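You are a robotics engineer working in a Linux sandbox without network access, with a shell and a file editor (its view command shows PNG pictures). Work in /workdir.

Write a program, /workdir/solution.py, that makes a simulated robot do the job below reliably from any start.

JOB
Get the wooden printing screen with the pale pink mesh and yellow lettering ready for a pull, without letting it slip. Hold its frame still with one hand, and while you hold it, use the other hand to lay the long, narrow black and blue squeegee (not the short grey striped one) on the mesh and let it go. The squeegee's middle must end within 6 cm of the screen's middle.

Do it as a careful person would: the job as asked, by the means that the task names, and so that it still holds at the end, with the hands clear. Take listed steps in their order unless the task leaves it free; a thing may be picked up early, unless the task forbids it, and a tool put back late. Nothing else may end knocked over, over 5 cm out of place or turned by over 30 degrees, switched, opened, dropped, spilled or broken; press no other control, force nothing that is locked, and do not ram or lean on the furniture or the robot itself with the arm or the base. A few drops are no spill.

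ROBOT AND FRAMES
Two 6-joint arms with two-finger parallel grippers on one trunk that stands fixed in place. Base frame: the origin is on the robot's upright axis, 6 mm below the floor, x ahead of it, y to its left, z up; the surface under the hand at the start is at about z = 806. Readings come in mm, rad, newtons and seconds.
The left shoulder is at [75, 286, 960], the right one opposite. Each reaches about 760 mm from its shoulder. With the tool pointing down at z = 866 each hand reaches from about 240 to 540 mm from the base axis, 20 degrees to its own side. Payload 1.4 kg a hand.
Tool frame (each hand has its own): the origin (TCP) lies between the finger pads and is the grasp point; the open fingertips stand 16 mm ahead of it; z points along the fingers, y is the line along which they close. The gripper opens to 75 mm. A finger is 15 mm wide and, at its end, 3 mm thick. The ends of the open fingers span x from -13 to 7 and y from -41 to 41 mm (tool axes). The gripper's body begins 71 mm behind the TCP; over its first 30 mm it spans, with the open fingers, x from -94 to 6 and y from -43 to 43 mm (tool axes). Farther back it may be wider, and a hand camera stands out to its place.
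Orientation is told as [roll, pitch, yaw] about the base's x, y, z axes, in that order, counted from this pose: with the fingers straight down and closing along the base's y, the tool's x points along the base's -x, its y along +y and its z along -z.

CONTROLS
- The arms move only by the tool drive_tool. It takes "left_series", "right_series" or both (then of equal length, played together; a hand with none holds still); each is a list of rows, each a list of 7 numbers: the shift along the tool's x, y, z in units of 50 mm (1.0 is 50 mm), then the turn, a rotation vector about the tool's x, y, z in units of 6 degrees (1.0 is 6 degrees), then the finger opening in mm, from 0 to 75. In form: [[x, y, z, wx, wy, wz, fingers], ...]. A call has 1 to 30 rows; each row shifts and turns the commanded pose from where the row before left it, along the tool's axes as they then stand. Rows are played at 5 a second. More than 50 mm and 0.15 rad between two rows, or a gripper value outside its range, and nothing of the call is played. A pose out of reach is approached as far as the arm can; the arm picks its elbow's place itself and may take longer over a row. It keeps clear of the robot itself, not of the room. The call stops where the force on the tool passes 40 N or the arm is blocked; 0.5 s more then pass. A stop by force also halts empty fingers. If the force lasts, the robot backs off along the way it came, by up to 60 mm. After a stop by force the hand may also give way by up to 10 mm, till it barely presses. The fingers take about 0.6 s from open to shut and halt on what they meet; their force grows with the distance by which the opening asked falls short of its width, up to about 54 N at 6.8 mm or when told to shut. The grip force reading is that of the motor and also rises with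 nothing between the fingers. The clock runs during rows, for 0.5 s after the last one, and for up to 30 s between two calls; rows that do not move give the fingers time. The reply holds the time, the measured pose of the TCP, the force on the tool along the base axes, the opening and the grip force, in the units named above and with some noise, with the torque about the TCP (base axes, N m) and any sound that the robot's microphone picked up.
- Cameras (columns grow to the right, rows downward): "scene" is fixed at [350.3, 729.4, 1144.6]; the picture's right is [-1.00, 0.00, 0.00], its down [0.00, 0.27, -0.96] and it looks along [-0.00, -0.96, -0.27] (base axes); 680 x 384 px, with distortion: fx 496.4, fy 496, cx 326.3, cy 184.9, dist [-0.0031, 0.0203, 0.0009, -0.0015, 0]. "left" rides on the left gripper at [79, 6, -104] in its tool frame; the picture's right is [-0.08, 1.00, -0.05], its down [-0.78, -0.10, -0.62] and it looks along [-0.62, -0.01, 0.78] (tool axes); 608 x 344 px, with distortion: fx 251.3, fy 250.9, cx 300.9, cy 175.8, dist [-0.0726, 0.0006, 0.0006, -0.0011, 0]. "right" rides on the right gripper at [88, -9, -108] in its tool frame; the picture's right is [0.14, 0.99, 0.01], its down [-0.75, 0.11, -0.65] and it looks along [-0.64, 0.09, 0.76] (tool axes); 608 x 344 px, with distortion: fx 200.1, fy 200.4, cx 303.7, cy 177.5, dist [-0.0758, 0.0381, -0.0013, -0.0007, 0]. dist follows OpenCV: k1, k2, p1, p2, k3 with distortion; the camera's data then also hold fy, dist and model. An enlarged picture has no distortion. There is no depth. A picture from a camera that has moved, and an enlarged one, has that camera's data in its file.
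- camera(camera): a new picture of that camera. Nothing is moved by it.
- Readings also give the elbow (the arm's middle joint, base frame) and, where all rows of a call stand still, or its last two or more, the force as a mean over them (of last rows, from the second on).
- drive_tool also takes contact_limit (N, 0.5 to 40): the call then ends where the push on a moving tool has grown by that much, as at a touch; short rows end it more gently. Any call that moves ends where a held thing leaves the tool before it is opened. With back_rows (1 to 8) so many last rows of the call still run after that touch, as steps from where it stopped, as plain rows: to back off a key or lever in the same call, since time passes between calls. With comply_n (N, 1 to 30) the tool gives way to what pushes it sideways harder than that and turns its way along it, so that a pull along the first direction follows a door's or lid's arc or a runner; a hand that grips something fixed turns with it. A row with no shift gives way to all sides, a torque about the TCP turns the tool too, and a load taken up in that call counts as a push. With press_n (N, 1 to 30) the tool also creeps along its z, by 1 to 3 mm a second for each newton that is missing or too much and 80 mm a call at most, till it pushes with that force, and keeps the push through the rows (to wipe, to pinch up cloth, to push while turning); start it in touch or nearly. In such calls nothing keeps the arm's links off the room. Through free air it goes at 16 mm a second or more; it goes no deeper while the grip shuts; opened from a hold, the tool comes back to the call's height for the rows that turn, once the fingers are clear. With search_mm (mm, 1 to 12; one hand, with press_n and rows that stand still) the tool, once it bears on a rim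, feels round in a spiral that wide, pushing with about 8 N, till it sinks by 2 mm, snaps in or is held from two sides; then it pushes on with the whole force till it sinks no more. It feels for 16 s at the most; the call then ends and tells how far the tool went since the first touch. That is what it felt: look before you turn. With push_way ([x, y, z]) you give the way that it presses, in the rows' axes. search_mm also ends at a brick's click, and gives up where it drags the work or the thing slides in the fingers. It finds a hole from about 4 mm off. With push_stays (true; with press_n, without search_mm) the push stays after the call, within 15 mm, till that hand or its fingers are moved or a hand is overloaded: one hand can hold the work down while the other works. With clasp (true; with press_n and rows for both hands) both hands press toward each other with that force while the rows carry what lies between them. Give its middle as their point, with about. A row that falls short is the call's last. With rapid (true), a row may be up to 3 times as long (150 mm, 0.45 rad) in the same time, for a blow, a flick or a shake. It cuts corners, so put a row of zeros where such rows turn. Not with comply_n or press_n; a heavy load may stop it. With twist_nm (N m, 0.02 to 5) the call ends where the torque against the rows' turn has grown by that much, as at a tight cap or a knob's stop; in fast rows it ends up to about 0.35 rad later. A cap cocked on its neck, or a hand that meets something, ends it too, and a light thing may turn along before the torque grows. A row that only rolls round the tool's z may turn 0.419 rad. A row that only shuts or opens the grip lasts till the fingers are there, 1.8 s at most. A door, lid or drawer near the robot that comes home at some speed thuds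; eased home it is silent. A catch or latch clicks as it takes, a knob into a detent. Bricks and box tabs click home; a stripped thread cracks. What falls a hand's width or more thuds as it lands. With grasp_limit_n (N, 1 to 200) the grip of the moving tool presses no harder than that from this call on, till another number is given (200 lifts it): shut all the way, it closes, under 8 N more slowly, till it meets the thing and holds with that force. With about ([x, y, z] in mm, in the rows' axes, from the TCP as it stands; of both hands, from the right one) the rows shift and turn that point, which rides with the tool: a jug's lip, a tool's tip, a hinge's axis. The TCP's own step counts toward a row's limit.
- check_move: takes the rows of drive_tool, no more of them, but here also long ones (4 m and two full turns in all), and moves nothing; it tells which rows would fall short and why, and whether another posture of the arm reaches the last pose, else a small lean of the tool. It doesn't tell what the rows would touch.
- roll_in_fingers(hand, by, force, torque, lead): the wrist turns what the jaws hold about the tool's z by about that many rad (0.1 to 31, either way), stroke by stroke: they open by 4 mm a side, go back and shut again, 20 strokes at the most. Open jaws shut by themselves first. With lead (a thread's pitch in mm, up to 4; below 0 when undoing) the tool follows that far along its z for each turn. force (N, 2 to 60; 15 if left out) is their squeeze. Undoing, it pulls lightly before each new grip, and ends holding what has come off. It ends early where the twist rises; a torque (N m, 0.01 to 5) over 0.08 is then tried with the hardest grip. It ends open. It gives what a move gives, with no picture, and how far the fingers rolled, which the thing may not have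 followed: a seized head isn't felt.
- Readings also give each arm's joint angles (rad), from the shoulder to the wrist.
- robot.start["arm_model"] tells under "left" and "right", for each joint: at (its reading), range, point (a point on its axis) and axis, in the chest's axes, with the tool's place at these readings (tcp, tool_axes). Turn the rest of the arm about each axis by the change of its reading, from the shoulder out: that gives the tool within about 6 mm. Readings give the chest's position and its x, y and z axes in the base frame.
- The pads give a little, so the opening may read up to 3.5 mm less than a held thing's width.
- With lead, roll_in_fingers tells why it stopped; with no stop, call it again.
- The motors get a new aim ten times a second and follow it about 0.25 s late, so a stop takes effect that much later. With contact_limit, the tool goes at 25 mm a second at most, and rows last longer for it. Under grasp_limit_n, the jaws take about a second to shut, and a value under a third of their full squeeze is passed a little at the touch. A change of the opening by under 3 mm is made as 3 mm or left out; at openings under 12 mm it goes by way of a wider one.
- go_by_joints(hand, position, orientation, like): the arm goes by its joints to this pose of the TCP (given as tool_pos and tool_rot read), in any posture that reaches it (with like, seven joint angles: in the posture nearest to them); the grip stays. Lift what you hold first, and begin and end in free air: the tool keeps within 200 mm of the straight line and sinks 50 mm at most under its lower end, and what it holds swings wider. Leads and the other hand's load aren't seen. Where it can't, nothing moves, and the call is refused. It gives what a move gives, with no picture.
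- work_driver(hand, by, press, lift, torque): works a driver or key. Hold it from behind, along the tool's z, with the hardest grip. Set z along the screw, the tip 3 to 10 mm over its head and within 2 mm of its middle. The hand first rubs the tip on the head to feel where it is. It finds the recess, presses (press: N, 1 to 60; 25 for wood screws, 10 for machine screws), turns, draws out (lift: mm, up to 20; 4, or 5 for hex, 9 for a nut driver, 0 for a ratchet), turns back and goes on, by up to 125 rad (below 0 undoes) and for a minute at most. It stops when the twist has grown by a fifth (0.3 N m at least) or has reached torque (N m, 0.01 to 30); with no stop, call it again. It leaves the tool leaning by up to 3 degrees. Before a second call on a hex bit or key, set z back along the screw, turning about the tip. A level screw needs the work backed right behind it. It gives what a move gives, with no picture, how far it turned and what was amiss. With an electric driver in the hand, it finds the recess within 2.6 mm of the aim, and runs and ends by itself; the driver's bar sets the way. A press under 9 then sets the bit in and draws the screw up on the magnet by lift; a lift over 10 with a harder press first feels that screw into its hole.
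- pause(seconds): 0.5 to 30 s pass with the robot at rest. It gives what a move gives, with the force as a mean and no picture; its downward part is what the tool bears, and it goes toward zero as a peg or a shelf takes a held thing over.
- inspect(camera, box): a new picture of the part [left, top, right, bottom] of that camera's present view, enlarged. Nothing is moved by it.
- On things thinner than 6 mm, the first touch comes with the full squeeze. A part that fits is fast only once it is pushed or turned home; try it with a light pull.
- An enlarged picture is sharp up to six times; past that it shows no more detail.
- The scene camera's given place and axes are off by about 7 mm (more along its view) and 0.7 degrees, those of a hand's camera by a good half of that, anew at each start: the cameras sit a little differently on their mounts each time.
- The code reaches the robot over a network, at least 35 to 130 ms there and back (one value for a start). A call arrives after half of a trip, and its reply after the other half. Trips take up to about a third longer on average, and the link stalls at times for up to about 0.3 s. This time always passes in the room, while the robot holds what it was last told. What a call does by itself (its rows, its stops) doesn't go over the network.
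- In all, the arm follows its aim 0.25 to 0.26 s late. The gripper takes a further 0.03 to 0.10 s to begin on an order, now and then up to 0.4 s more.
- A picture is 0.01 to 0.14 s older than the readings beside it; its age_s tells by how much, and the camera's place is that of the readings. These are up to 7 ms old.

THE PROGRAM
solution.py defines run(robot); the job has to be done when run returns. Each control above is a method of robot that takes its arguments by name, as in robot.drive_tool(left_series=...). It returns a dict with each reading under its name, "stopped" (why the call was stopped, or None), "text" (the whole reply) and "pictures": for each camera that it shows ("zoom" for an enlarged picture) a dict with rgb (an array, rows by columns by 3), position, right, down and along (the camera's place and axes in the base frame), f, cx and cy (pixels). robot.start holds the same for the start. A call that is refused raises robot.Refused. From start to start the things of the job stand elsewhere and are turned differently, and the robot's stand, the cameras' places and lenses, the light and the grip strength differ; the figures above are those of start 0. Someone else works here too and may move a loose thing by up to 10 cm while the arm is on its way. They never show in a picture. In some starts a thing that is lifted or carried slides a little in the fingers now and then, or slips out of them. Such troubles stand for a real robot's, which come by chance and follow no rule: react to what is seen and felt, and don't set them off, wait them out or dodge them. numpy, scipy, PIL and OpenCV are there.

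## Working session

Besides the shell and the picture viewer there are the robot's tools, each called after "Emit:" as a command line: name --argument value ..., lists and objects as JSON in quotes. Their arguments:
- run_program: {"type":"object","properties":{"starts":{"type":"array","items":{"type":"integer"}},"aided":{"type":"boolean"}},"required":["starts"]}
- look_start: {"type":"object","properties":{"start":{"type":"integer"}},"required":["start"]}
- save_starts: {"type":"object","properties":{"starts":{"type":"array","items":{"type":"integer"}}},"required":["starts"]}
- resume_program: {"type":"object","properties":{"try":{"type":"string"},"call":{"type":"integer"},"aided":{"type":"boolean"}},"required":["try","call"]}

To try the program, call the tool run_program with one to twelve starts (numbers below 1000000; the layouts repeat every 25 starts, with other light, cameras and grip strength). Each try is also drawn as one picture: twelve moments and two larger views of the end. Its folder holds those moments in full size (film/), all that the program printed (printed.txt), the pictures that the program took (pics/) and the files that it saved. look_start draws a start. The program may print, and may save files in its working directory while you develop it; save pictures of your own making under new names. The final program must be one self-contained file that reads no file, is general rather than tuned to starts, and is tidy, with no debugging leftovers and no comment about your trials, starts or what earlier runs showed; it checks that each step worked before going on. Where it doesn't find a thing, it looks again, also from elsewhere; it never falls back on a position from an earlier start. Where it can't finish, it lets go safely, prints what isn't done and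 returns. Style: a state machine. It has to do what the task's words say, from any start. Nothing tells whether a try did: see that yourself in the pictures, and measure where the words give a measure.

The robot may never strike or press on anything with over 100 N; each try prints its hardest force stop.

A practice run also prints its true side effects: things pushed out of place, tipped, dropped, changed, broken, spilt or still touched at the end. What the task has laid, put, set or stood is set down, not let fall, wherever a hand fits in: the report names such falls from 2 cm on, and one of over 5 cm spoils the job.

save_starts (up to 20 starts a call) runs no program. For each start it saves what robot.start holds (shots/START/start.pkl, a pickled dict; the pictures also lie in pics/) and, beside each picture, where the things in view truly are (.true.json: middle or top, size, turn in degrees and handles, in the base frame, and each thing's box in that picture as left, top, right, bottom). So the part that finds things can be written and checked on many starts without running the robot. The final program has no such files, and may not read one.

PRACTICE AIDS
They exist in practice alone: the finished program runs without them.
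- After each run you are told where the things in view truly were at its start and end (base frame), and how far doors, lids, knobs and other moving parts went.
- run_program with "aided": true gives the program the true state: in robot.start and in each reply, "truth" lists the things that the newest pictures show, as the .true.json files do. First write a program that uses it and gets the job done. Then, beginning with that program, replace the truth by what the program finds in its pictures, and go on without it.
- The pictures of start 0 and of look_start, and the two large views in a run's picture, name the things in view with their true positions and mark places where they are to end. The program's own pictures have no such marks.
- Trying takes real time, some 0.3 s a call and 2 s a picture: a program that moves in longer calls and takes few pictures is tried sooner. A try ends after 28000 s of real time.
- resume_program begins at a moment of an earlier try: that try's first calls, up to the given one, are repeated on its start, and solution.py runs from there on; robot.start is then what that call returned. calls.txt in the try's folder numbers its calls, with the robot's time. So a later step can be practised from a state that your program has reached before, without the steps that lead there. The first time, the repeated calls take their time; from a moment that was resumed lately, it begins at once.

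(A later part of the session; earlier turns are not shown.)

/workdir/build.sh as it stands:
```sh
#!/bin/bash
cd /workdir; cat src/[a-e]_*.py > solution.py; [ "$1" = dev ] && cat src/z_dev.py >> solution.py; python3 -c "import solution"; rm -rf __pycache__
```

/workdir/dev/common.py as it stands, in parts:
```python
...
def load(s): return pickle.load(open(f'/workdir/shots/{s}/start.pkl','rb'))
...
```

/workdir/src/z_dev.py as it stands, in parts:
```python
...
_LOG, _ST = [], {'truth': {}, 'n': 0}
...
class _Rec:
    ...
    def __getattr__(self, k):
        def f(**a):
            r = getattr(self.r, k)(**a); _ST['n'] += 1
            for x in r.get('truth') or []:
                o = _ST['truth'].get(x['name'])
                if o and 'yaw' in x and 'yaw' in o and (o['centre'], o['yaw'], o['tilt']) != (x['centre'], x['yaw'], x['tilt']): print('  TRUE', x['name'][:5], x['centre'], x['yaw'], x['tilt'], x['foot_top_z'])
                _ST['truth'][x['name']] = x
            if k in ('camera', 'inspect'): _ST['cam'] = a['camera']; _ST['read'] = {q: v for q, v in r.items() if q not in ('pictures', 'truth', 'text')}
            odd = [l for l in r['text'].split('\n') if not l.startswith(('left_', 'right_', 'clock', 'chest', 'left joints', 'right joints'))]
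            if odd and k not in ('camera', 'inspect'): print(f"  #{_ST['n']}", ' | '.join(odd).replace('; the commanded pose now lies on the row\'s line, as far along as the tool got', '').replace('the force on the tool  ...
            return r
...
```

```bash
cd /workdir && cat src/a_geometry.py src/b_vision.py
```

```text
"""Hold a printing screen's frame with the right hand and lay the long squeegee on its mesh with the left.

Lengths are in mm and angles in radians. A pose is a 4 x 4 matrix in the base frame; most helpers
also take stacks of poses. A thing's own origin is the middle of its underside, with x along its length.
"""
from collections import Counter, namedtuple
from copy import copy
from itertools import product

import cv2
import numpy as np
from scipy.ndimage import gaussian_filter1d
from scipy.spatial.transform import Rotation

DEG = np.pi / 180
UP = np.array([0.0, 0.0, 1.0])
DOWNWARD = np.diag([-1.0, 1.0, -1.0, 1.0])  # the tool with its fingers straight down

TABLE_Z = 800.0  # nominal; the cameras and the fingertips find the real height
# The frame's corners, anticlockwise. It is a little wider at the end where the bead of ink lies.
FRAME_OUTER = np.array([[186.5, 135.5], [-184.0, 135.0], [-187.5, -118.0], [187.5, -136.0]])
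FRAME_INNER = np.array([[160.0, 109.5], [-158.5, 109.5], [-161.0, -97.5], [160.0, -111.0]])
BARE_MESH = np.array([[137.0, 91.5], [-159.0, 105.5], [-159.5, -97.0], [140.0, -109.5]])  # free of glue and ink
PRINT_BLOCKS = np.array([[[97.0, 77.0], [60.0, 79.5], [59.5, -3.0], [97.0, -4.5]],
                         [[95.0, -21.5], [59.0, -20.5], [59.0, -42.0], [95.0, -42.5]]])
BAR_HEIGHT, MESH_HEIGHT = 25.0, 2.0
SQUEEGEE_HALF = np.array([117.5, 26.0])
SQUEEGEE_HEIGHT = 21.5
OPEN = 75.0


# ---------------------------------------------------------------- geometry

def shift(offset):
    offset = np.asarray(offset, float)
    pose = np.tile(np.eye(4), offset.shape[:-1] + (1, 1))
    pose[..., :3, 3] = offset
    return pose


def turn(rotation_vector):
    vector = np.asarray(rotation_vector, float)
    pose = shift(np.zeros_like(vector))
    pose[..., :3, :3] = Rotation.from_rotvec(vector).as_matrix()
    return pose


def xyz(x=0.0, y=0.0, z=0.0):
    return np.stack(np.broadcast_arrays(x, y, z), -1).astype(float)


def turn_about(point, rotation_vector):
    return shift(point) @ turn(rotation_vector) @ shift(-np.asarray(point))


def place_of(pose):
    return pose[..., :3, 3]


def rotation_of(pose):
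    return Rotation.from_matrix(pose[..., :3, :3]).as_rotvec()


def heading_of(pose):
    return np.arctan2(pose[..., 1, 0] - pose[..., 0, 1], pose[..., 0, 0] + pose[..., 1, 1])


def tilt_of(pose):
    return np.arccos(np.clip(pose[..., 2, 2], -1, 1))


def lying(place, heading):
    return shift(place) @ turn(xyz(z=heading))


def raised(pose, height):
    return shift(xyz(z=height)) @ pose


def inverse(pose):
    return np.linalg.inv(pose)


def carry(pose, points):
    """The points (n x 3), given in the pose's axes, in the axes that the pose is given in."""
    return np.asarray(points) @ np.swapaxes(pose[..., :3, :3], -1, -2) + pose[..., None, :3, 3]


def length(vector):
    return np.linalg.norm(vector, axis=-1)


def unit(vector):
    return vector / np.maximum(length(vector), 1e-9)[..., None]


def dot(a, b):
    return np.sum(a * b, -1)


def wrap(angle, period=2 * np.pi):
    return (angle + period / 2) % period - period / 2


# ---------------------------------------------------------------- what the things look like

YELLOW, BLUE, DARK, LIGHT = range(4)  # colour measures; each is higher inside an edge than outside it
Edge = namedtuple("Edge", "middle half face other_face measure crease")
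Probe = namedtuple("Probe", "inside beside beside_too measure")
Shape = namedtuple("Shape", "edges probes solids")


def columns(rows):
    return type(rows[0])(*map(np.array, zip(*rows)))


def edge_pieces(a, b, piece, *traits):
    count = int(round(length(b - a) / piece))
    return [Edge(a + (b - a) * (i + 0.5) / count, (b - a) * 0.4 / count, *traits) for i in range(count)]


def wall_edges(first, second, measure, piece, hollow=False, creases=False):
    """The edges, cut in pieces, of walls that join two outlines (anticlockwise, seen from the second one)."""
    faces = unit(np.cross(np.roll(first, -1, 0) - first, second - first)) * (-1 if hollow else 1)
    lid = unit(np.cross(first[1] - first[0], first[2] - first[1]))
    edges = []
    for i, face in enumerate(np.roll(faces, 1, 0)):
        edges += edge_pieces(first[i - 1], first[i], piece, -lid, face, measure, False)
        edges += edge_pieces(second[i - 1], second[i], piece, lid, face, measure, creases)
        if not hollow:
            edges += edge_pieces(first[i], second[i], piece, face, faces[i], measure, False)
    return edges


def sides(corners):
    """Each side of an anticlockwise outline on the table: its start, its end and its outward normal."""
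    starts = xyz(*corners.T)
    ends = np.roll(starts, -1, 0)
    return starts, ends, unit(np.cross(ends - starts, UP))


def depth_within(corners, points):
    """How far inside an outline on the table each point is; below 0 outside it."""
    starts, _, outward = sides(corners)
    return (dot(starts, outward) - points @ outward.T).min(-1)


def screen_shape():
    """A frame of yellow wood, lighter on top than at its sides, round a pink mesh with ink and a yellow print."""
    top = UP * BAR_HEIGHT
    edges = wall_edges(xyz(*FRAME_OUTER.T, 1), xyz(*FRAME_OUTER.T) + top, YELLOW, 22, creases=True)
    edges += wall_edges(xyz(*BARE_MESH.T, MESH_HEIGHT), xyz(*FRAME_INNER.T) + top, YELLOW, 22, hollow=True, creases=True)
    probes = []
    for corners, sign in ((FRAME_OUTER, 1), (FRAME_INNER, -1)):
        for start, end, out in zip(*sides(corners)):
            away = sign * out
            for share in np.linspace(0.12, 0.88, int(length(end - start) / 60) + 1):
                foot = start + share * (end - start)
                clear = foot + away * (10 if sign > 0 else 8 - depth_within(BARE_MESH, foot))
                probes += [Probe(foot + top - 10 * away, clear + top, clear, YELLOW),
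                           Probe(foot + top - 10 * away, foot + 0.6 * top, foot + 0.3 * top, LIGHT)]
    probes += [Probe((148, y, 3), (122, y, 1), (122, y, 1), YELLOW) for y in (-60, 0, 60)]
    for block in PRINT_BLOCKS:
        for start, end, out in zip(*sides(block)):
            start, end = start + UP * MESH_HEIGHT, end + UP * MESH_HEIGHT
            edges += edge_pieces(start, end, 15, -UP, UP + out / 100, YELLOW, False)
            probes.append(Probe(*((start + end) / 2 + way * out for way in (-9, 8, 8)), YELLOW))
    bars = np.stack([*sides(FRAME_OUTER)[:2], *sides(FRAME_INNER)[:2]], 1)
    bars = np.sort(bars, 1)
    solids = np.stack([bars[:, 1], bars[:, 2] + top], 1)
    return Shape(columns(edges), columns(probes), solids)


def squeegee_shape():
    """A black handle along the -y side and a thinner blue blade along the +y side."""
    (end, side), top, joint, low, high = SQUEEGEE_HALF, SQUEEGEE_HEIGHT, -0.5, 7.0, 15.0
    handle = [(-side, 3), (3 - side, 0), (joint - 3, 0), (joint, 5),
              (joint, top - 5), (joint - 3, top), (3 - side, top), (-side, top - 3)]
    blade = [(joint, low), (side, low), (side, high), (joint, high)]
    edges = []
    for outline, measure in ((handle, DARK), (blade, BLUE)):
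        edges += wall_edges(xyz(-end, *np.transpose(outline)), xyz(end, *np.transpose(outline)), measure, 13)
    probes = []
    for x in np.linspace(15 - end, end - 15, 9):
        probes += [Probe((x, 17, high), (x, side + 10, 0), (x, side + 10, high), BLUE),
                   Probe((x, 14, high), (x, -14, top), (x, -14, top), BLUE),
                   Probe((x, -16, top), (x, -side - 11, 0), (x, -side - 11, top), DARK)]
    for sign, (y, z, measure) in product((1, -1), ((10, high, BLUE), (20, high, BLUE), (-14, top, DARK))):
        beyond = sign * (end + 13)
        probes.append(Probe((sign * (end - 11), y, z), (beyond, y, 0), (beyond, y, z), measure))
    solids = [[(-end, 1 - side, 1), (end, joint - 1, top - 1)], [(-end, joint - 3, low), (end, side, high)]]
    return Shape(columns(edges), columns(probes), np.array(solids))


# A finger's outline as its hand's camera sees it, drawn on the plane of the fingers' backs:
# at each z, how far it stands out beyond the pad, and what share of the opening it leaves free.
FINGER_BACK = 5.5
FINGER_Z = np.array([-54.0, -26.0, -16.0, -7.0, 2.0, 16.0])
FINGER_THICKNESS = np.array([26.0, 14.0, 9.2, 7.3, 5.6, 3.0])
FINGER_GAP = np.array([0.65, 0.73, 0.78, 0.833, 0.895, 1.0])


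def fingertips_shape():
    """The dark outline of the open fingers' ends, in tool axes."""
    outer = xyz(FINGER_BACK, OPEN / 2 + FINGER_THICKNESS[2:], FINGER_Z[2:])
    inner = xyz([FINGER_BACK, -3.5, -10, -22], OPEN / 2, [16, 14.8, 12.5, 3])
    edges = []
    for mirror in (xyz(1, 1, 1), xyz(1, -1, 1)):
        for line, out in ((outer, xyz(y=0.01)), (inner, xyz(y=-0.01)), ([outer[-1], inner[0]], xyz(z=0.01))):
            for a, b in zip(line, line[1:]):
                edges += edge_pieces(a * mirror, b * mirror, 4, xyz(1) + out * mirror, xyz(-1), DARK, False)
    return Shape(columns(edges), None, np.empty((0, 2, 3)))


SCREEN, SQUEEGEE, FINGERTIPS = screen_shape(), squeegee_shape(), fingertips_shape()


# ---------------------------------------------------------------- finding them in a picture

def colour_gains(rgb):
    """Gains that take a camera's colour cast out; the room and the table are mostly grey."""
    pixels = cv2.blur(rgb, (5, 5)).reshape(-1, 3).astype(float)
    pixels = pixels[(pixels.mean(1) >= np.median(pixels)) & (pixels.max(1) < 250)] + 1
    if len(pixels) < 100:
        return np.ones(3)
    cast = np.median(pixels / pixels.mean(1, keepdims=True), 0)
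    return cast.max() / cast


def camera_pose(picture):
    pose = shift(picture["position"])
    axes = np.transpose([picture["right"], picture["down"], picture["along"]])
    pose[:3, :3] = Rotation.from_matrix(axes).as_matrix()
    return pose


class View:
    """A picture as colour measures (1 is a clear contrast, NaN is hidden), with its camera's pose."""

    def __init__(self, picture, gains, pose, pivot):
        self.pose, self.pivot = pose, pivot  # an error in the camera's axes turns it about the pivot
        self.focal = np.array([picture["f"], picture.get("fy", picture["f"])], np.float32)
        self.centre = np.array([picture["cx"], picture["cy"]], np.float32)
        self.lens = [float(k) for k in picture.get("dist", np.zeros(5))]
        rgb = np.minimum(picture["rgb"] * gains, 255).astype(np.float32)
        self.rgb = rgb / max(float(np.percentile(rgb.mean(2), 90)), 1.0)
        red, green, blue = np.moveaxis(self.rgb, 2, 0)
        light = self.rgb.mean(2)
        self.measures = np.dstack([((red + green) / 2 - blue) / 0.09, np.maximum(blue - red, 0) / 0.09,
                                   -np.minimum(light, 0.7) / 0.2, light / 0.15])
        self.rays, self.widest = self._rays()

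    def _bulge(self, squared):
        k1, k2, _, _, k3 = self.lens
        return 1 + squared * (k1 + squared * (k2 + squared * k3))

    def _rays(self):
        """Each pixel's line of sight in the base frame, and the widest slope that the lens shows."""
        slopes = np.linspace(0, 5, 500)
        bent = np.maximum.accumulate(slopes * self._bulge(slopes ** 2))
        last = np.argmax(bent) + 1
        rows, cols = np.indices(self.rgb.shape[:2])
        flat = (np.dstack([cols, rows]) - self.centre) / self.focal
        slope = np.interp(length(flat), bent[:last], slopes[:last])
        rays = unit(np.dstack([unit(flat) * slope[..., None], np.ones_like(slope)]))
        return (rays @ self.pose[:3, :3].T).astype(np.float32), float(slope.max())

    def hide_balls(self, centres, radii):
        for offset, radius in zip(centres - place_of(self.pose), radii):
            if length(offset) > radius:
                self.measures[self.rays @ offset.astype(np.float32) > np.sqrt(offset @ offset - radius ** 2)] = np.nan

    def hide_own_hand(self, tool, opening, margin=5.0):
        eye, rays = place_of(inverse(tool) @ self.pose), self.rays @ tool[:3, :3]
        hit = eye + rays * ((FINGER_BACK - eye[0]) / np.minimum(rays[..., :1], -1e-6))
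        y, z = np.abs(hit[..., 1]), hit[..., 2]
        within = y < opening / 2 + np.interp(z, FINGER_Z, FINGER_THICKNESS) + margin
        finger = (y > opening / 2 * np.interp(z, FINGER_Z, FINGER_GAP) - margin) & (z < FINGER_Z[-1] + margin)
        self.measures[within & (finger | (z < FINGER_Z[0]))] = np.nan

    def in_axes_of(self, pose):
        view = copy(self)
        view.pose = inverse(pose) @ self.pose
        return view

    def project(self, points):
        """Pixels of points in the base frame; those out of the lens's sight land far off the picture."""
        local = (points - place_of(self.pose).astype(points.dtype)) @ self.pose[:3, :3].astype(points.dtype)
        depth = np.maximum(local[..., 2], 1.0)
        x, y = local[..., 0] / depth, local[..., 1] / depth
        squared = x * x + y * y
        bulge, (p1, p2) = self._bulge(squared), self.lens[2:4]
        pixels = np.stack([x * bulge + 2 * p1 * x * y + p2 * (squared + 2 * x * x),
                           y * bulge + 2 * p2 * x * y + p1 * (squared + 2 * y * y)], -1) * self.focal + self.centre
        pixels[squared > self.widest ** 2] = -1000
        return pixels


def sample(image, pixels):
    """The image's values at a 2-D array of pixels; NaN off the picture."""
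    return cv2.remap(image, pixels.astype(np.float32), None, cv2.INTER_LINEAR, borderValue=(np.nan,) * 4)


Sighting = namedtuple("Sighting", "pose support count")  # the share of edges in sight that were found; how many


def spread_of(flat, height, tilt, heading):
    """How far a pose may be off a guess: along x, y and z, then about them."""
    return np.array([flat, flat, height, tilt, tilt, heading])


def varied(pose, change, pivot):
    """The pose turned about its own z, shifted, then tilted about the pivot."""
    return (turn_about(pivot, change[..., 3:] * (1, 1, 0)) @ shift(change[..., :3])
            @ pose @ turn(change[..., 3:] * UP))


def search(shape, view, guess, spread, pivot, keep):
    """The few distinct changes of the guess that best put the shape's colours where the picture has them."""
    random = np.random.default_rng(0)
    image = cv2.GaussianBlur(view.measures, (5, 5), 1.2)
    probes = shape.probes
    points = np.concatenate(probes[:3]).astype(np.float32)
    measure = np.tile(probes.measure, 3)

    def merit(changes):
        pixels = view.project(carry(varied(guess, changes, pivot).astype(np.float32), points))
        inside, beside, beside_too = np.split(sample(image, pixels)[:, np.arange(len(points)), measure], 3, 1)
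        contrast = np.tanh(np.maximum(inside - np.minimum(beside, beside_too), -0.3))
        return np.nan_to_num(contrast, nan=0.25).mean(1)

    count = int(np.clip(5 * spread[0] * spread[1] * spread[5] / np.pi, 4000, 160000))
    changes = random.uniform(-1, 1, (count, 6)) * spread
    merits = np.concatenate([merit(part) for part in np.array_split(changes, count // 4000)])
    step = np.minimum(spread / 2, spread_of(14, 5, 2 * DEG + spread[4] / 8, 6 * DEG))
    for kept in (300, 200, 150, 100, 70, 50, 40, 40):
        best = np.argsort(-merits)[:kept]
        trials = changes[best, None] + random.normal(size=(kept, 24, 6)) * step * (np.arange(24) > 0)[:, None]
        trials[..., 5] = wrap(trials[..., 5])
        trials = np.clip(trials, -1.2 * spread, 1.2 * spread)
        scores = merit(trials.reshape(-1, 6)).reshape(kept, -1)
        changes, merits = trials[np.arange(kept), scores.argmax(1)], scores.max(1)
        step = step * 0.8
    distinct = []
    for change in changes[np.argsort(-merits)]:
        spots = carry(varied(guess, change, pivot), probes.inside)
        if all(length(spots - other).max() > 12 for _, other in distinct):
            distinct.append((change, spots))
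    return [change for change, _ in distinct[:keep]]


def behind(solids, points, eye):
    """Which points are hidden from the eye by boxes, all in the boxes' axes."""
    sight = eye - points + 1e-9
    hidden = np.zeros(len(points), bool)
    for low, high in solids:
        cuts = np.sort([(low + 0.7 - points) / sight, (high - 0.7 - points) / sight], 0)
        hidden |= np.maximum(cuts[0].max(1), 0) < cuts[1].min(1)
    return hidden


def trace_edges(shape, view, pose, reach):
    """Look across each edge piece in sight, about reach mm each way, for its step of colour.

    Gives the pieces' middles, the pixels where the steps are, the ways across, and the steps' clearness (0 to 1).
    """
    edges, eye = shape.edges, place_of(inverse(pose) @ view.pose)
    sight = eye - edges.middle
    front, other_front = dot(edges.face, sight) > 0, dot(edges.other_face, sight) > 0
    crease = front & other_front & edges.crease
    chosen = ((front != other_front) | crease) & ~behind(shape.solids, edges.middle, eye)
    outward = np.where(crease[:, None], -edges.face, edges.face + edges.other_face)[chosen]
    measure = np.where(crease, LIGHT, edges.measure)[chosen]
    middle, count = edges.middle[chosen], int(chosen.sum())
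    spots = middle[:, None] + edges.half[chosen, None] * np.linspace(-1, 1, 7)[:, None]
    pixels = view.project(carry(pose, spots.reshape(-1, 3))).reshape(count, 7, 2)
    across = unit(pixels[:, -1] - pixels[:, 0])[:, ::-1] * (1, -1)
    across *= np.sign(dot(across, view.project(carry(pose, middle + outward)) - pixels[:, 3]))[:, None]

    offsets = np.arange(-24, 24.1, 0.5)
    grid = pixels[:, :, None] + across[:, None, None] * offsets[:, None]
    values = sample(view.measures, grid.reshape(count, -1, 2))[np.arange(count), :, measure]
    steps = -8 * gaussian_filter1d(values.reshape(count, 7, -1).mean(1), 2.0, order=1, truncate=3)
    window = np.clip(reach * view.focal[0] / length(sight[chosen]), 2, 14)[:, None]
    seen = np.isfinite(steps[:, len(offsets) // 2])
    steps = np.nan_to_num(steps)
    before, after = np.roll(steps, 1, 1), np.roll(steps, -1, 1)
    peaks = np.where((steps >= before) & (steps > after) & (np.abs(offsets) < 1.6 * window), np.maximum(steps, 0), 0)
    best = np.arange(count), np.argmax(np.minimum(peaks, 2) * np.exp(-0.5 * (offsets / window) ** 2), 1)
    between = (after[best] - before[best]) / np.maximum(2 * steps[best] - before[best] - after[best], 1e-6)
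    found = pixels[:, 3] + across * (offsets[best[1]] + np.clip(between, -1, 1) / 4)[:, None]
    clearness = np.clip((peaks[best] - 0.15) / 0.45, 0, 1)
    return middle[seen], found[seen], across[seen], clearness[seen]


def fit(shape, view, guess, spread, pivot, change):
    """Refine a change of the guess till the shape's edges lie on the picture's."""
    stiffness = np.diag((2 / spread) ** 2)
    nudges = np.array([0.1] * 3 + [1e-3] * 3)
    for reach, slack in zip((10, 10, 8, 6, 5, 4, 3, 3, 2, 2), (8, 6, 4, 3, 2.5, 2, 1.5, 1.2, 1, 1)):
        poses = varied(guess, change + np.vstack([np.zeros(6), np.diag(nudges)]), pivot)
        middle, found, across, clearness = trace_edges(shape, view, poses[0], reach)
        if clearness.sum() < 6:
            return Sighting(poses[0], 0.0, 0.0)
        misses = dot(found - view.project(carry(poses, middle)), across)
        slopes = (misses[0] - misses[1:]) / nudges[:, None]
        weights = clearness / (1 + (misses[0] / slack) ** 2) / slack ** 2 * (np.ptp(misses, axis=0) < 20)
        change = change + np.linalg.solve((slopes * weights) @ slopes.T + stiffness,
                                          (slopes * weights) @ misses[0] - stiffness @ change)
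    count = float(clearness @ np.exp(-(misses[0] / 2.5) ** 2))
    return Sighting(varied(guess, change, pivot), count / len(middle), count)


def locate(shape, view, guess, spread, pivot):
    """The best sighting of the shape within the spread of the guess."""
    near = np.minimum(spread, spread_of(16, 12, 3 * DEG, 4 * DEG))
    changes = [np.zeros(6)] + search(shape, view, guess, spread, pivot, 6) + search(shape, view, guess, near, pivot, 3)
    sightings = [fit(shape, view, guess, spread, pivot, change) for change in changes]
    return max(sightings, key=lambda sighting: sighting.count * (sighting.support - 0.3))


def has_pale_mesh(view, screen):
    """Whether what lies within this frame is pale, which tells the screen from one with a deep colour."""
    x, y = np.meshgrid(np.linspace(-130, 110, 13), np.linspace(-70, 70, 8))
    pixels = view.project(carry(screen, xyz(x, y, 1).reshape(-1, 3)))[None]
    colours = sample(view.rgb, pixels)[np.isfinite(sample(view.measures, pixels)[..., 0])]
    pale = (colours.min(1) > 0.68 * colours.max(1)) & (colours.mean(1) > 0.35)
    return len(colours) > 10 and pale.mean() > 0.6
```

```bash
cd /workdir && cut -c1-200 runs/012_start344/trace.txt; echo ======; cut -c1-200 runs/013_start314/trace.txt
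```

```text
find_screen #0 t0 w 74.9 74.9
  L0 scene S sup 0.97 n 176 [ 566.4 -147.1  798.2] tilt [0.7 0.3] t6.4
find_squeegee #2 t1 w 74.9 74.9
    mv l [ 64.6 152.4 -15.6] err [-0.6 -0.1 -0.7] [0.1 0.5 0.3] F [1.5, -1.3, 1.8]
  L1 left S sup 0.92 n 122 [ 575.4 -136.3  807.3] tilt [-0.   1.9] t2.0
  L2 left Q sup 0.95 n 61 [423.9 118.1 793.5] tilt [ 1.  -2.8] t2.0
reach_for_frame #5 t11 w 74.9 74.9
  PLAN hold [ 38. 122.] h2| grip s-60 l32 h-82->-24| off [10.2 -9.6] skew -27 roll 5 room 23 slack 16
    mv r [284.3 220.7 -32.8] err [-0.7 -0.2  3. ] [ 0.4 -0.2  0.1] F [-10.8, -1.9, -4.2]
  L3 right S sup 0.89 n 93 [ 552.9 -142.8  795.9] tilt [ 0.3 -1.3] t2.4
    mv r [ -3.1  -1.5 -82.1] err [1.  0.5 1.3] [ 0.3 -0.3 -0.2] F [0.7, -1.5, 1.7]
  L4 right S sup 0.91 n 81 [ 555.9 -141.3  796.9] tilt [0.2 0.1] t2.8
    mv r [ -1.3   0.2 -43.4] err [ 0.8 -0.4  2.5] [ 0.2 -0.4 -0.2] F [0.2, -0.8, 1.6]
grip_frame #12 t31 w 74.9 74.9
  L5 right S sup 0.90 n 59 [ 556.2 -141.3  797.2] tilt [-0. -0.] t2.6
  grip r (0,) 25.9 17.6 [-0.8, -1.3, 0.4] z 823.0 7.6s
reach_for_squeegee #15 t40 w 74.9 25.9
  PLAN hold [ 38. 122.] h3| grip s-60 l32 h-82->-23| off [13.8 -2.3] skew -27 roll 5 room 30 slack 20
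    mv l [ 95.3 -33.2 -74.3] err [-0.1  0.4  2.5] [ 0.5 -0.7  0. ] F [-5.1, -0.3, -1.3]
  L6 left S sup 0.89 n 110 [ 561.5 -143.6  798. ] tilt [-0.  -0.4] t2.1
  L7 left Q sup 0.92 n 60 [417.  114.4 797.6] tilt [-0.6  1.4] t1.3
    mv l [-19.9  -8.9 -68.8] err [ 3.5 -0.2  4.5] [-0.2 -0.8 -0.3] F [-0.2, 0.8, 2.6]
    mv l [-3.5  0.2 -4.5] err [-0.9 -0.4 -1.1] [-0.2  0.1  0.1] F [3.4, 1.1, 1.5]
  L8 left S sup 0.73 n 66 [ 566.5 -155.3  800. ] tilt [ 0.3 -0.1] t1.9
  L9 left Q sup 0.93 n 60 [415.8 112.7 796.9] tilt [-0.7  0.9] t0.9
    mv l [  2.5  -0.7 -13.5] err [-0.4  0.3  1.2] [ 0.1 -0.1  0.3] F [0.5, -0.2, 1.7]
    mv l [  0.4  -0.3 -21.2] err [ 0.8 -0.2 -0.5] [-0.   0.5 -0.1] F [0.0, 0.0, 1.5]
grip_squeegee #24 t59 w 74.9 26.2
  L10 left Q sup 0.92 n 54 [416.  114.  796.7] tilt [-1.1  0.4] t0.5
  touch [ 0.8 -0.5 -4.5] [0.1, 0.4, 6.3]
  grip l (0,) 51.6 59.7 [1.3, 1.3, 5.9] z 818.7 1.6s
lift #28 t64 w 51.6 26.2
    mv l [ 0.  0. 50.] err [-10.8   3.7 -22.6] [ 1.1  2.9 -0.2] F [-0.1, 0.3, -4.7]
    mv l [10.8 -3.7 22.6] err [-1.4  1.7 -0.2] [0.5 0.3 0.1] F [-1.0, 0.6, -5.3]
bring_over_mesh #30 t67 w 51.6 26.2
  L11 left Q sup 0.96 n 40 [ 0.6 -1.1 -3.5] tilt [-0.1 -1. ] t0.5
  inhand pinch [-57.2   0.   14.7] -> [-58.1   0.8  17.3] rot [ 0.   1.  -0.3]
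  L12 left S sup 0.89 n 44 [ 568.2 -153.7  800.6] tilt [ 0.5 -0.2] t1.8
  PLAN hold [ 38. 122.] h3| grip s-58 l33 h-82->-22| off [13.8 -2.3] skew -27 roll 5 room 30 slack 22
    mv l [  77.4 -289.2    2.4] err [-2.   3.3 10.4] [ 0.2  0.3 -0.9] F [-10.9, 10.2, -3.7]
bring_over_mesh #33 t74 w 51.6 26.2
  L13 left Q sup 0.95 n 37 [-0.4  0.1 -0.1] tilt [-0.  -0.2] t0.4
  inhand pinch [-58.1   0.8  17.3] -> [-57.7   0.6  17.2] rot [ 0.   0.2 -0.1]
  L14 left S sup 0.90 n 74 [ 561.8 -162.   810. ] tilt [ 0.4 -0.8] t1.7
  PLAN hold [ 38. 122.] h1| grip s-58 l33 h-24->-24| off [ 20.3 -19.3] skew -27 roll 5 room 13 slack 17
    mv l [ 2.9 -4.8  2.8] err [0.2 0.5 0.6] [ 0.3 -0.4  0.5] F [-7.2, 8.4, -4.2]
bring_over_mesh #36 t79 w 51.6 26.2
  L15 left Q sup 0.96 n 37 [0.1 0.1 0.1] tilt [-0.   0.1] t0.4
  inhand pinch [-57.7   0.6  17.2] -> [-57.8   0.6  17.1] rot [ 0.  -0.1  0.1]
  L16 left S sup 0.88 n 63 [ 562.8 -162.   811.4] tilt [-0.4 -0.3] t1.8
lay_down #38 t80 w 51.6 26.2
    mv l [  0.3  -1.3 -13.3] err [-1.6  0.1  0.5] [0.3 0.2 0.5] F [2.0, -1.7, -2.3]
    mv l [  1.6  -0.1 -14.5] err [ 1.6 -2.1  5. ] [-0.2  0.1 -0.3] F [4.8, -5.6, -1.2]
    mv l [ -1.6   2.1 -17. ] err [-0.9 -0.2 -8.8] [ 0.2  0.4 -0.3] F [2.3, -3.1, -0.9]
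    mv l [0.9 0.2 8.8] err [-1.5  0.4 -8.9] [ 0.3  0.4 -0.2] F [-1.7, 1.4, -4.5]
  touch [ 2.  -2.9 -3.6] [2.6, -1.4, -0.8]
let_squeegee_go #43 t88 w 51.6 25.9
  grip l (75.0,) 74.6 0.1 [1.9, -1.5, 0.5] z 836.4 1.5s
    mv l [ 0.  0. 42.] err [ 2.  -1.2 -3.8] [-0.4 -0.5  0. ] F [3.9, -3.4, -1.8]
check_result #45 t91 w 74.6 25.9
    mv l [-70.7  87.6 102.6] err [ 2.8 -3.1  4.8] [-0.5 -0.9  0.5] F [5.6, -5.3, 1.5]
  L17 left S sup 0.86 n 127 [ 569.  -160.1  809.5] tilt [1.6 1.4] t1.5
  L18 left Q sup 0.98 n 64 [ 550.9 -146.9  795.9] tilt [-0.9  1.3] t0.7
The squeegee's middle is 19 mm from the screen's.
let_frame_go #48 t94 w 74.6 25.9
    mv l [-96.4 257.   17.2] err [1.  3.  3.9] [ 0.1 -0.2 -0.4] F [3.4, -0.6, 1.4]
  grip r (75.0,) 74.9 0.0 [0.6, 0.3, 0.3] z 823.1 1.8s
    mv r [  0.    0.  126.9] err [ 0.2 -0.2  1.8] [ 0.  -0.2  0.1] F [-10.6, -1.4, -3.4]
  mount [(5, array([-3.1,  0.4,  0.1]), array([2.2, 1.6, 0. ])), (3, array([ 7.4, -2.3, -0.5]), array([ 0.4, -1.3, -0. ]))]
Done: the squeegee lies in the middle of the mesh and both hands are clear.
======
find_screen #0 t0 w 75.0 75.0
  L0 scene S sup 0.93 n 169 err [ 4.8 -4.6  7.5] 1.0 truetilt 0 tilt [-0.1 -0.4] t5.9
find_squeegee #2 t1 w 75.0 75.0
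    mv l [ 10.9 126.   24.7] err [-0.1 -1.8 -1.8] [0.1 0.4 0.2] F [4.6, -2.2, 3.0]
  L1 left S sup 0.90 n 95 err [11.8 -3.9  3.2] 3.1 truetilt 0 tilt [ 0.1 -0.3] t1.8
  L2 left Q sup 1.00 n 42 err [ 2.4 -4.9  1.3] 2.3 truetilt 0 tilt [-0.8 -0.2] t2.0
reach_for_frame #5 t10 w 75.0 75.0
  PLAN hold [  73. -119.] h-13| grip s0 l32 h-1->-19| off [-3.4 13.6] skew -9 roll 0 room 36 slack 43
    mv r [130.3 -55.5 -37.3] err [-1.2  0.3  2.9] [ 0.1 -0.7  0.4] F [-11.4, 0.7, -2.9]
  L3 right S sup 0.96 n 95 err [4.4 2.9 2.3] -0.6 truetilt 0 tilt [-1.4  0.9] t2.4
    mv r [ -7.3   2.7 -76.8] err [-0.2 -0.2 -2.8] [-0.4  0.8  0.1] F [3.9, -0.2, 0.9]
  L4 right S sup 0.95 n 76 err [ 2.3 -0.2 -0.5] -0.6 truetilt 0 tilt [-0.4  0.3] t3.1
    mv r [ -0.1  -0.1 -40.3] err [2.1 1.1 6. ] [ 0.1 -0.8 -0.1] F [0.0, 0.5, 1.8]
    mv r [-2.1 -1.1 -6. ] err [-0.9  0.2 -1.5] [ 0.1  0.  -0.1] F [-5.5, 0.1, 1.8]
grip_frame #13 t30 w 75.0 75.0
  L5 right S sup 0.92 n 52 err [ 1.6 -0.7 -1.3] -0.6 truetilt 0 tilt [-0.2  0. ] t2.5
  grip r (0,) 23.5 12.7 [-4.6, -0.5, 0.3] z 816.6 7.7s
reach_for_squeegee #16 t39 w 75.0 23.5
  PLAN hold [  73. -119.] h-14| grip s15 l22 h-1->-21| off [-3.8 13.5] skew -9 roll 0 room 36 slack 28
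  TRUE peach [407.0, -130.0, 806.0] -101.0 0 [793.0, 818.0]
    mv l [  18.3 -103.8  -73.8] err [2.9 1.8 5.8] [-0.7 -0.7 -0.3] F [3.9, -0.9, 1.5]
  L6 left S sup 0.88 n 60 err [ 9.6 -2.1  1.2] 2.6 truetilt 0 tilt [0.6 0.2] t1.9
  L7 left Q sup 0.97 n 36 err [ 1.1 -1.4 -2. ] 1.8 truetilt 0 tilt [-0.  -0.2] t1.0
    mv l [ -4.4   4.7 -78.2] err [-1.3 -1.   0.5] [ 0.4 -0.2  0.3] F [1.4, 0.0, 2.3]
  L8 left S sup 0.97 n 51 err [10.   0.7 -1.9] 2.9 truetilt 0 tilt [0.  0.1] t1.9
  L9 left Q sup 0.94 n 45 err [ 2.4 -0.1 -2.1] 2.0 truetilt 0 tilt [ 0.5 -0.4] t1.0
    mv l [ 2.3  2.7 -0.5] err [-0.6 -0.8 -0.1] [ 0.1  0.1 -0.1] F [-2.7, -0.3, 1.4]
    mv l [  0.6   0.8 -13.9] err [-0.   0.9 -0.3] [-0.  -0.2 -0. ] F [1.0, -1.7, 1.9]
    mv l [  0.   -0.9 -19.7] err [0.1 0.1 2. ] [ 0.1 -0.  -0.2] F [-1.9, 0.2, 3.2]
grip_squeegee #25 t54 w 75.0 23.3
  L10 left Q sup 0.88 n 44 err [ 2.2 -0.4 -2.3] 2.0 truetilt 0 tilt [ 0.7 -0.3] t0.6
  TRUE peach [406.0, -130.0, 806.0] -101.0 0 [793.0, 818.0]
  touch [ 0.8 -0.6 -9.8] [0.6, -0.5, 5.4]
  grip l (0,) 51.7 56.2 [1.3, -1.8, 4.5] z 809.7 1.6s
lift #29 t60 w 51.7 23.3
  TRUE long  [353.0, 129.0, 835.0] 177.0 3 [818.0, 851.0]
    mv l [ 0.  0. 50.] err [-11.    7.4 -18.2] [ 1.5  2.4 -0. ] F [-0.1, 0.2, -4.6]
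  TRUE long  [363.0, 122.0, 852.0] 177.0 1 [839.0, 865.0]
    mv l [11.  -7.4 18.2] err [-0.8  0.6 -0.7] [ 0.   0.7 -0. ] F [-0.6, -0.5, -3.9]
bring_over_mesh #31 t62 w 51.7 23.3
  L11 left Q sup 0.98 n 30 err [-358.1 -122.3 -840.7] -176.7 truetilt 1 tilt [-0.1  0.1] t0.5
  inhand pinch [13.3  0.  14.1] -> [ 8.4  0.3 13.9] rot [ 0.1 -0.1  0.3]
  L12 left S sup 0.96 n 65 err [11.7  0.2 -1.2] 2.8 truetilt 0 tilt [0.1 0. ] t2.2
  PLAN hold [  73. -119.] h-14| grip s8 l22 h-1->-21| off [-3.8 13.5] skew -9 roll 0 room 36 slack 26
  TRUE peach [407.0, -130.0, 806.0] -101.0 0 [793.0, 818.0]
  TRUE long  [418.0, -115.0, 865.0] 158.0 1 [852.0, 877.0]
    mv l [  46.9 -233.2    2.6] err [ 6.7  0.6 11.6] [-0.2 -0.8  0.8] F [-5.9, 7.1, -4.3]
bring_over_mesh #34 t69 w 51.7 23.3
  L13 left Q sup 0.97 n 32 err [-430.3  115.4 -855.9] -158.3 truetilt 1 tilt [0.  1.2] t0.6
  inhand pinch [ 8.4  0.3 13.9] -> [20.8 -0.  15.3] rot [-0.  -1.2 -0.3]
  L14 left S sup 0.97 n 45 err [ 0.7 -3.2  0.6] 2.2 truetilt 0 tilt [ 0.6 -0.4] t2.1
  PLAN hold [  73. -119.] h-11| grip s21 l23 h-20->-18| off [-3.1 13.7] skew -9 roll 0 room 37 slack 36
  TRUE long  [396.0, -114.0, 842.0] 159.0 1 [830.0, 855.0]
    mv l [-19.1  -0.1  -8.8] err [ -2.3   0.8 -12.3] [ 1.3  0.9 -0.8] F [8.0, -11.6, -3.0]
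bring_over_mesh #37 t74 w 51.7 23.3
  TRUE long  [396.0, -114.0, 844.0] 159.0 1 [832.0, 856.0]
  L15 left Q sup 0.98 n 32 err [-398.6  114.1 -833.1] -159.1 truetilt 1 tilt [0.  0.1] t0.7
  inhand pinch [20.8 -0.  15.3] -> [23.4 -0.1 15.3] rot [-0.  -0.1 -0.1]
  L16 left S sup 0.98 n 46 err [ 0.  -1.8  1.2] 2.5 truetilt 0 tilt [-0.1  0.1] t2.1
lay_down #39 t75 w 51.7 23.3
  TRUE long  [395.0, -112.0, 841.0] 160.0 0 [829.0, 853.0]
    mv l [-1.5  1.2 -2. ] err [-0.4  0.6 -1.2] [ 0.2  0.3 -0.1] F [6.4, -7.7, -2.1]
  TRUE long  [396.0, -114.0, 835.0] 161.0 1 [822.0, 849.0]
    mv l [  0.4  -0.6 -12.8] err [ 1.5 -1.3  6.8] [-0.4 -0.5  0.1] F [2.5, -2.7, -2.7]
  TRUE long  [395.0, -113.0, 830.0] 161.0 1 [816.0, 843.0]
    mv l [-1.5  1.3 -6.8] err [-0.3  0.2  1.4] [-0.2 -0.2  0.1] F [3.2, -2.9, -3.7]
  TRUE long  [397.0, -116.0, 827.0] 161.0 2 [812.0, 843.0]
    mv l [  0.3  -0.2 -13.4] err [ 2.4 -2.6  9.7] [-1.1 -0.9  0.1] F [0.4, -0.4, -0.5]
  TRUE long  [394.0, -112.0, 814.0] 161.0 1 [801.0, 826.0]
    mv l [-2.4  2.6 -9.7] err [-0.8  1.  -3.7] [0.2 0.1 0.1] F [-4.6, 5.8, -1.7]
  TRUE long  [396.0, -114.0, 807.0] 161.0 0 [796.0, 819.0]
  touch [ 1.5 -2.4 -6.5] [2.4, -1.6, 1.7]
let_squeegee_go #45 t85 w 51.7 23.3
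  grip l (75.0,) 74.8 0.1 [-2.1, 3.0, 0.8] z 815.8 1.6s
    mv l [ 0.  0. 42.] err [ -1.    1.2 -15.4] [0.9 0.6 0. ] F [1.1, -0.2, -2.5]
    mv l [ 1.  -1.2 15.4] err [ 1.  -1.2  2.3] [-0.5 -0.3 -0.1] F [1.6, -0.3, -1.6]
check_result #48 t89 w 74.8 23.3
    mv l [-44.   68.1  99.7] err [-2.1 -0.5 -1.6] [ 0.3 -0.3  0.6] F [-1.6, 1.6, -3.3]
  L17 left S sup 0.87 n 95 err [ 1.   4.1 -2. ] 2.8 truetilt 0 tilt [-0.7 -0.6] t1.9
  L18 left Q sup 0.83 n 43 err [ 4.3  0.6 -4.6] 1.9 truetilt 0 tilt [-0.2 -0.3] t0.8
The squeegee's middle is 16 mm from the screen's.
let_frame_go #51 t92 w 74.8 23.3
    mv l [ -6.  266.8  41.9] err [ 4.6 -0.9  4.3] [-0.5 -0.7 -0.7] F [5.1, -1.1, 2.7]
  grip r (75.0,) 75.0 0.1 [1.8, -0.4, 0.0] z 816.6 1.8s
    mv r [  0.    0.  133.4] err [-2.2 -0.2 -8.9] [-0.1  1.2 -0. ] F [-0.7, 0.1, -1.7]
    mv r [2.2 0.2 8.9] err [ 0.3  0.9 -1.1] [-0.   0.4  0.1] F [-1.2, -0.3, -2.7]
  mount [(4, array([ 1.6, -5.3, -5.7]), array([ 0.6, -0.9,  0. ])), (3, array([ 5. ,  4.6, -6.1]), array([-2. ,  1.3, -0. ]))]
Done: the squeegee lies in the middle of the mesh and both hands are clear.
```

```bash
cd /workdir && cat dev/sol.py | head -60; cat > /tmp/r.py <<'E'
import pickle,sys,numpy as np
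for r in sys.argv[1:]:
    L=pickle.load(open(r+'/log.pkl','rb'))
    print(r)
    for i,e in enumerate(L):
        d=e['read']; print(i,e['state'],d['clock'],d['right_tool_pos'],d['right_tool_rot'],d['right_contact_force'],d['right_grip_width'],d['right_gripper_force'],'L',d['left_tool_pos'])
E
python3 /tmp/r.py runs/012_start344 runs/013_start344; cat runs/013_start344/printed.txt
```

```text
from common import *
import time
for f in sorted(glob.glob('/workdir/src/[a-e]_*.py')): exec(compile(open(f).read(),f,'exec'))
def tposes(t):
    a=t['peach printing screen'];b=t['long squeegee']
    return lying([*a['centre'][:2],a['foot_top_z'][0]],(a['yaw']+90)*DEG),lying([*b['centre'][:2],b['foot_top_z'][0]],b['yaw']*DEG)
def toolpose(d,h):
    T=shift(d[h+'_tool_pos']);T[:3,:3]=Rot.from_euler('xyz',d[h+'_tool_rot']).as_matrix();return T@DOWNWARD
def logview(e):
    v=View(*e['src'],e['pose'],e['vpivot']);h,w=v.measures.shape[:2]
    v.measures[np.unpackbits(e['mask'])[:h*w].reshape(h,w)>0]=np.nan;return v
def arms(d): return [Arm(d['arm_model'][h],np.array(d['chest position']),place_of(inverse(toolpose(d,h))@camera_pose(d['pictures'][h]))) for h in ('left','right')]
G=globals()
def Spread(*a): return spread_of(*a) if len(a)==4 else np.array(a)
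def sub(p,*pairs):
    p='/workdir/src/'+p; s=open(p).read()
    for a,b in pairs:
        assert a in s,(p,a)
        s=s.replace(a,b)
    open(p,'w').write(s)
runs/012_start344
13 states; The squeegee's middle is 15 mm from the screen's. Done: the squeegee lies in the middle of the mesh and both hands are clear.Traceback (most recent call last):
  File "/tmp/r.py", line 6, in <module>
    d=e['read']; print(i,e['state'],d['clock'],d['right_tool_pos'],d['right_tool_rot'],d['right_contact_force'],d['right_grip_width'],d['right_gripper_force'],'L',d['left_tool_pos'])
                                    ~^^^^^^^^^
KeyError: 'clock'
```

View /workdir/runs/013_start344/film.png

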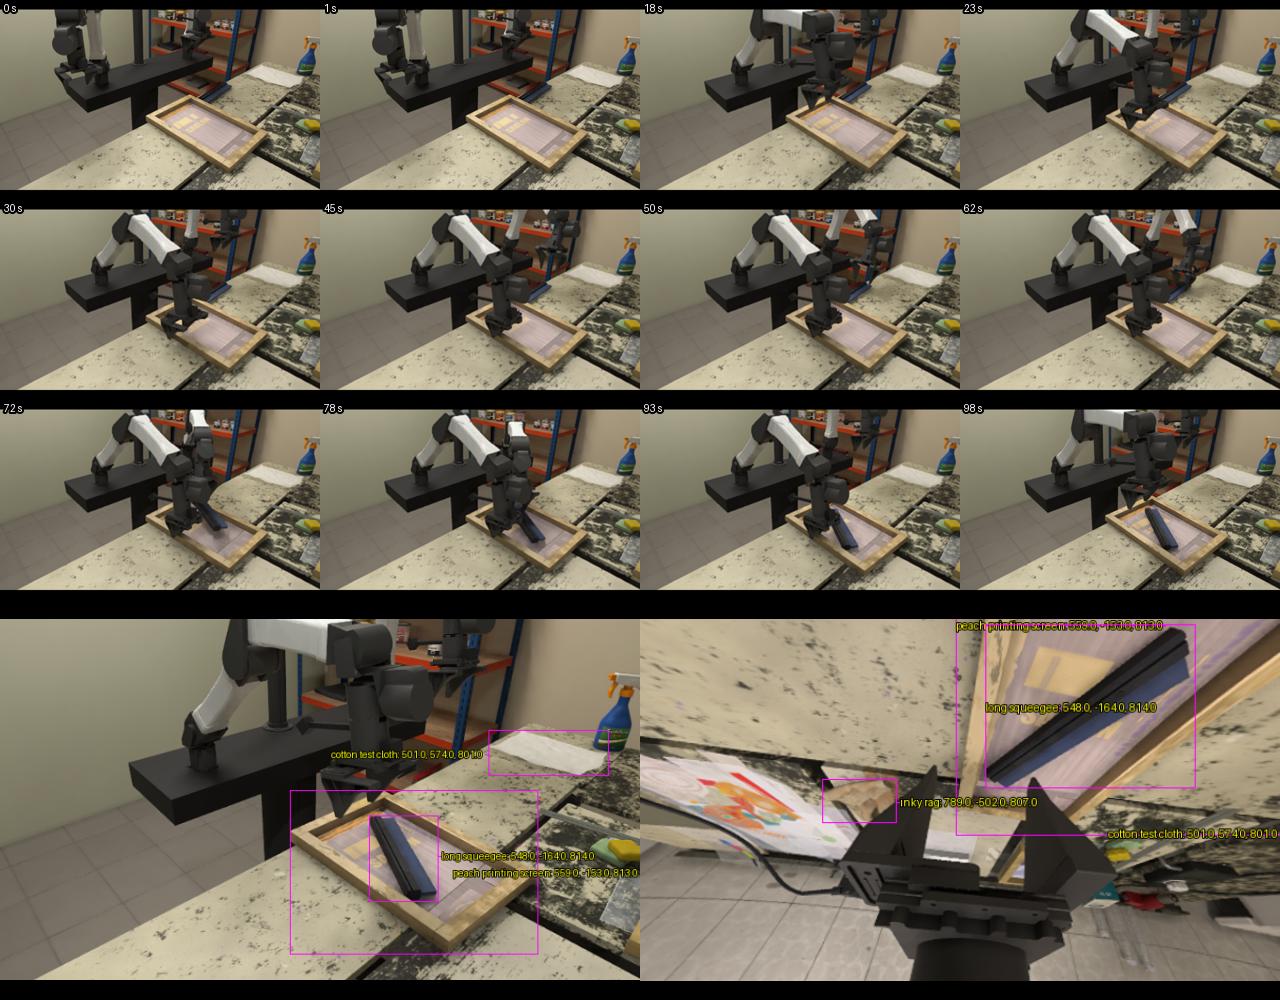

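```bash
cd /workdir && cat > /tmp/r.py <<'E'
import pickle,sys,numpy as np
for r in sys.argv[1:]:
    L=pickle.load(open(r+'/log.pkl','rb'))
    print(r, L[3]['read'].keys())
E
python3 /tmp/r.py runs/012_start344 runs/013_start344; cat runs/012_start344/calls.txt | tr '\n' ';'; echo; cat runs/013_start344/calls.txt | tr '\n' ';'
```

```text
runs/012_start344 dict_keys(['stopped', 'taken'])
runs/013_start344 dict_keys(['stopped', 'taken'])
1 1.1 s pause;2 1.2 s camera;3 9.8 s drive_tool;4 10.8 s pause;5 10.9 s camera;6 19.6 s drive_tool;7 20.6 s pause;8 20.7 s camera;9 25.0 s drive_tool;10 26.1 s pause;11 26.2 s camera;12 31.4 s drive_tool;13 32.5 s pause;14 32.6 s camera;15 40.1 s drive_tool;16 44.8 s drive_tool;17 45.9 s pause;18 45.9 s camera;19 51.3 s drive_tool;20 52.1 s drive_tool;21 53.1 s pause;22 53.2 s camera;23 57.4 s drive_tool;24 58.8 s drive_tool;25 59.9 s pause;26 59.9 s camera;27 62.9 s drive_tool;28 64.5 s drive_tool;29 65.8 s drive_tool;30 66.8 s drive_tool;31 67.9 s pause;32 67.9 s camera;33 74.4 s drive_tool;34 75.6 s pause;35 75.6 s camera;36 78.6 s drive_tool;37 79.7 s pause;38 79.8 s camera;39 83.3 s drive_tool;40 84.5 s drive_tool;41 85.8 s drive_tool;42 86.7 s drive_tool;43 88.5 s drive_tool;44 90.0 s drive_tool;45 91.4 s drive_tool;46 93.2 s drive_tool;47 94.3 s pause;48 94.4 s camera;49 99.3 s drive_tool;50 101.1 s drive_tool;51 103.7 s drive_tool;
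1 1.1 s pause;2 1.2 s camera;3 8.8 s drive_tool;4 9.9 s pause;5 9.9 s camera;6 17.7 s drive_tool;7 18.8 s pause;8 18.9 s camera;9 23.1 s drive_tool;10 24.2 s pause;11 24.3 s camera;12 29.9 s drive_tool;13 30.8 s drive_tool;14 31.9 s pause;15 31.9 s camera;16 39.0 s drive_tool;17 43.7 s drive_tool;18 44.8 s pause;19 44.9 s camera;20 49.2 s drive_tool;21 50.0 s drive_tool;22 51.1 s pause;23 51.1 s camera;24 54.8 s drive_tool;25 56.2 s drive_tool;26 57.3 s pause;27 57.4 s camera;28 60.5 s drive_tool;29 62.0 s drive_tool;30 63.4 s drive_tool;31 64.4 s drive_tool;32 65.5 s pause;33 65.5 s camera;34 72.1 s drive_tool;35 73.2 s pause;36 73.2 s camera;37 77.0 s drive_tool;38 78.1 s drive_tool;39 79.0 s drive_tool;40 81.6 s drive_tool;41 83.1 s drive_tool;42 84.5 s drive_tool;43 86.5 s drive_tool;44 87.6 s pause;45 87.6 s camera;46 93.1 s drive_tool;47 94.9 s drive_tool;48 97.5 s drive_tool;
```

```bash
cd /workdir && python3 - <<'E'
p='src/z_dev.py'; s=open(p).read()
s=s.replace("""            odd = [l""","""            if 'clock' in r:
                tt = _ST['truth'].get('peach printing screen') or {}
                open('reads.txt', 'a').write(f"{_ST['n']} {k[:5]} {r['clock']} R {r.get('right_tool_pos')} {r.get('right_tool_rot')} F{r.get('right_contact_force')} w{r.get('right_grip_width')} g{r.get('right_gripper_force')} L {r.get('left_tool_pos')} w{r.get('left_grip_width')} S {tt.get('centre')} {tt.get('yaw')} {'*' if any(x['name'].startswith('peach') for x in r.get('truth') or []) else ''}\\n")
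            odd = [l""")
open(p,'w').write(s)
E
./build.sh dev
```

```text
(no output)
```

Emit:
run_program --starts '[344]' --aided true

```text
start 344: the program ran to its end; ended at 104 s after 51 calls; force stops 0; side effects: none; picture: runs/014_start344/film.png
truly, at the start (base frame, mm): peach printing screen middle [556.0, -143.0, 813.0], turned 92.0 degrees; long squeegee middle [416.0, 120.0, 811.0], turned -83.0 degrees
truly, at the end (base frame, mm): peach printing screen middle [559.0, -152.0, 813.0], turned 89.0 degrees; long squeegee middle [546.0, -138.0, 814.0], turned -28.0 degrees; inky rag middle [789.0, -502.0, 807.0], its own corners [[813.0, -480.0, 801.0], [886.0, -536.0, 801.0], [830.0, -545.0, 802.0], [735.0, -424.0, 802.0]], 55% lying open; cotton test cloth middle [501.0, 574.0, 801.0], its own corners [[360.0, 686.0, 801.0], [368.0, 465.0, 801.0], [628.0, 473.0, 803.0], [619.0, 693.0, 805.0]], 100% lying open
14 states; The squeegee's middle is 11 mm from the screen's. Done: the squeegee lies in the middle of the mesh and both hands are clear.
```

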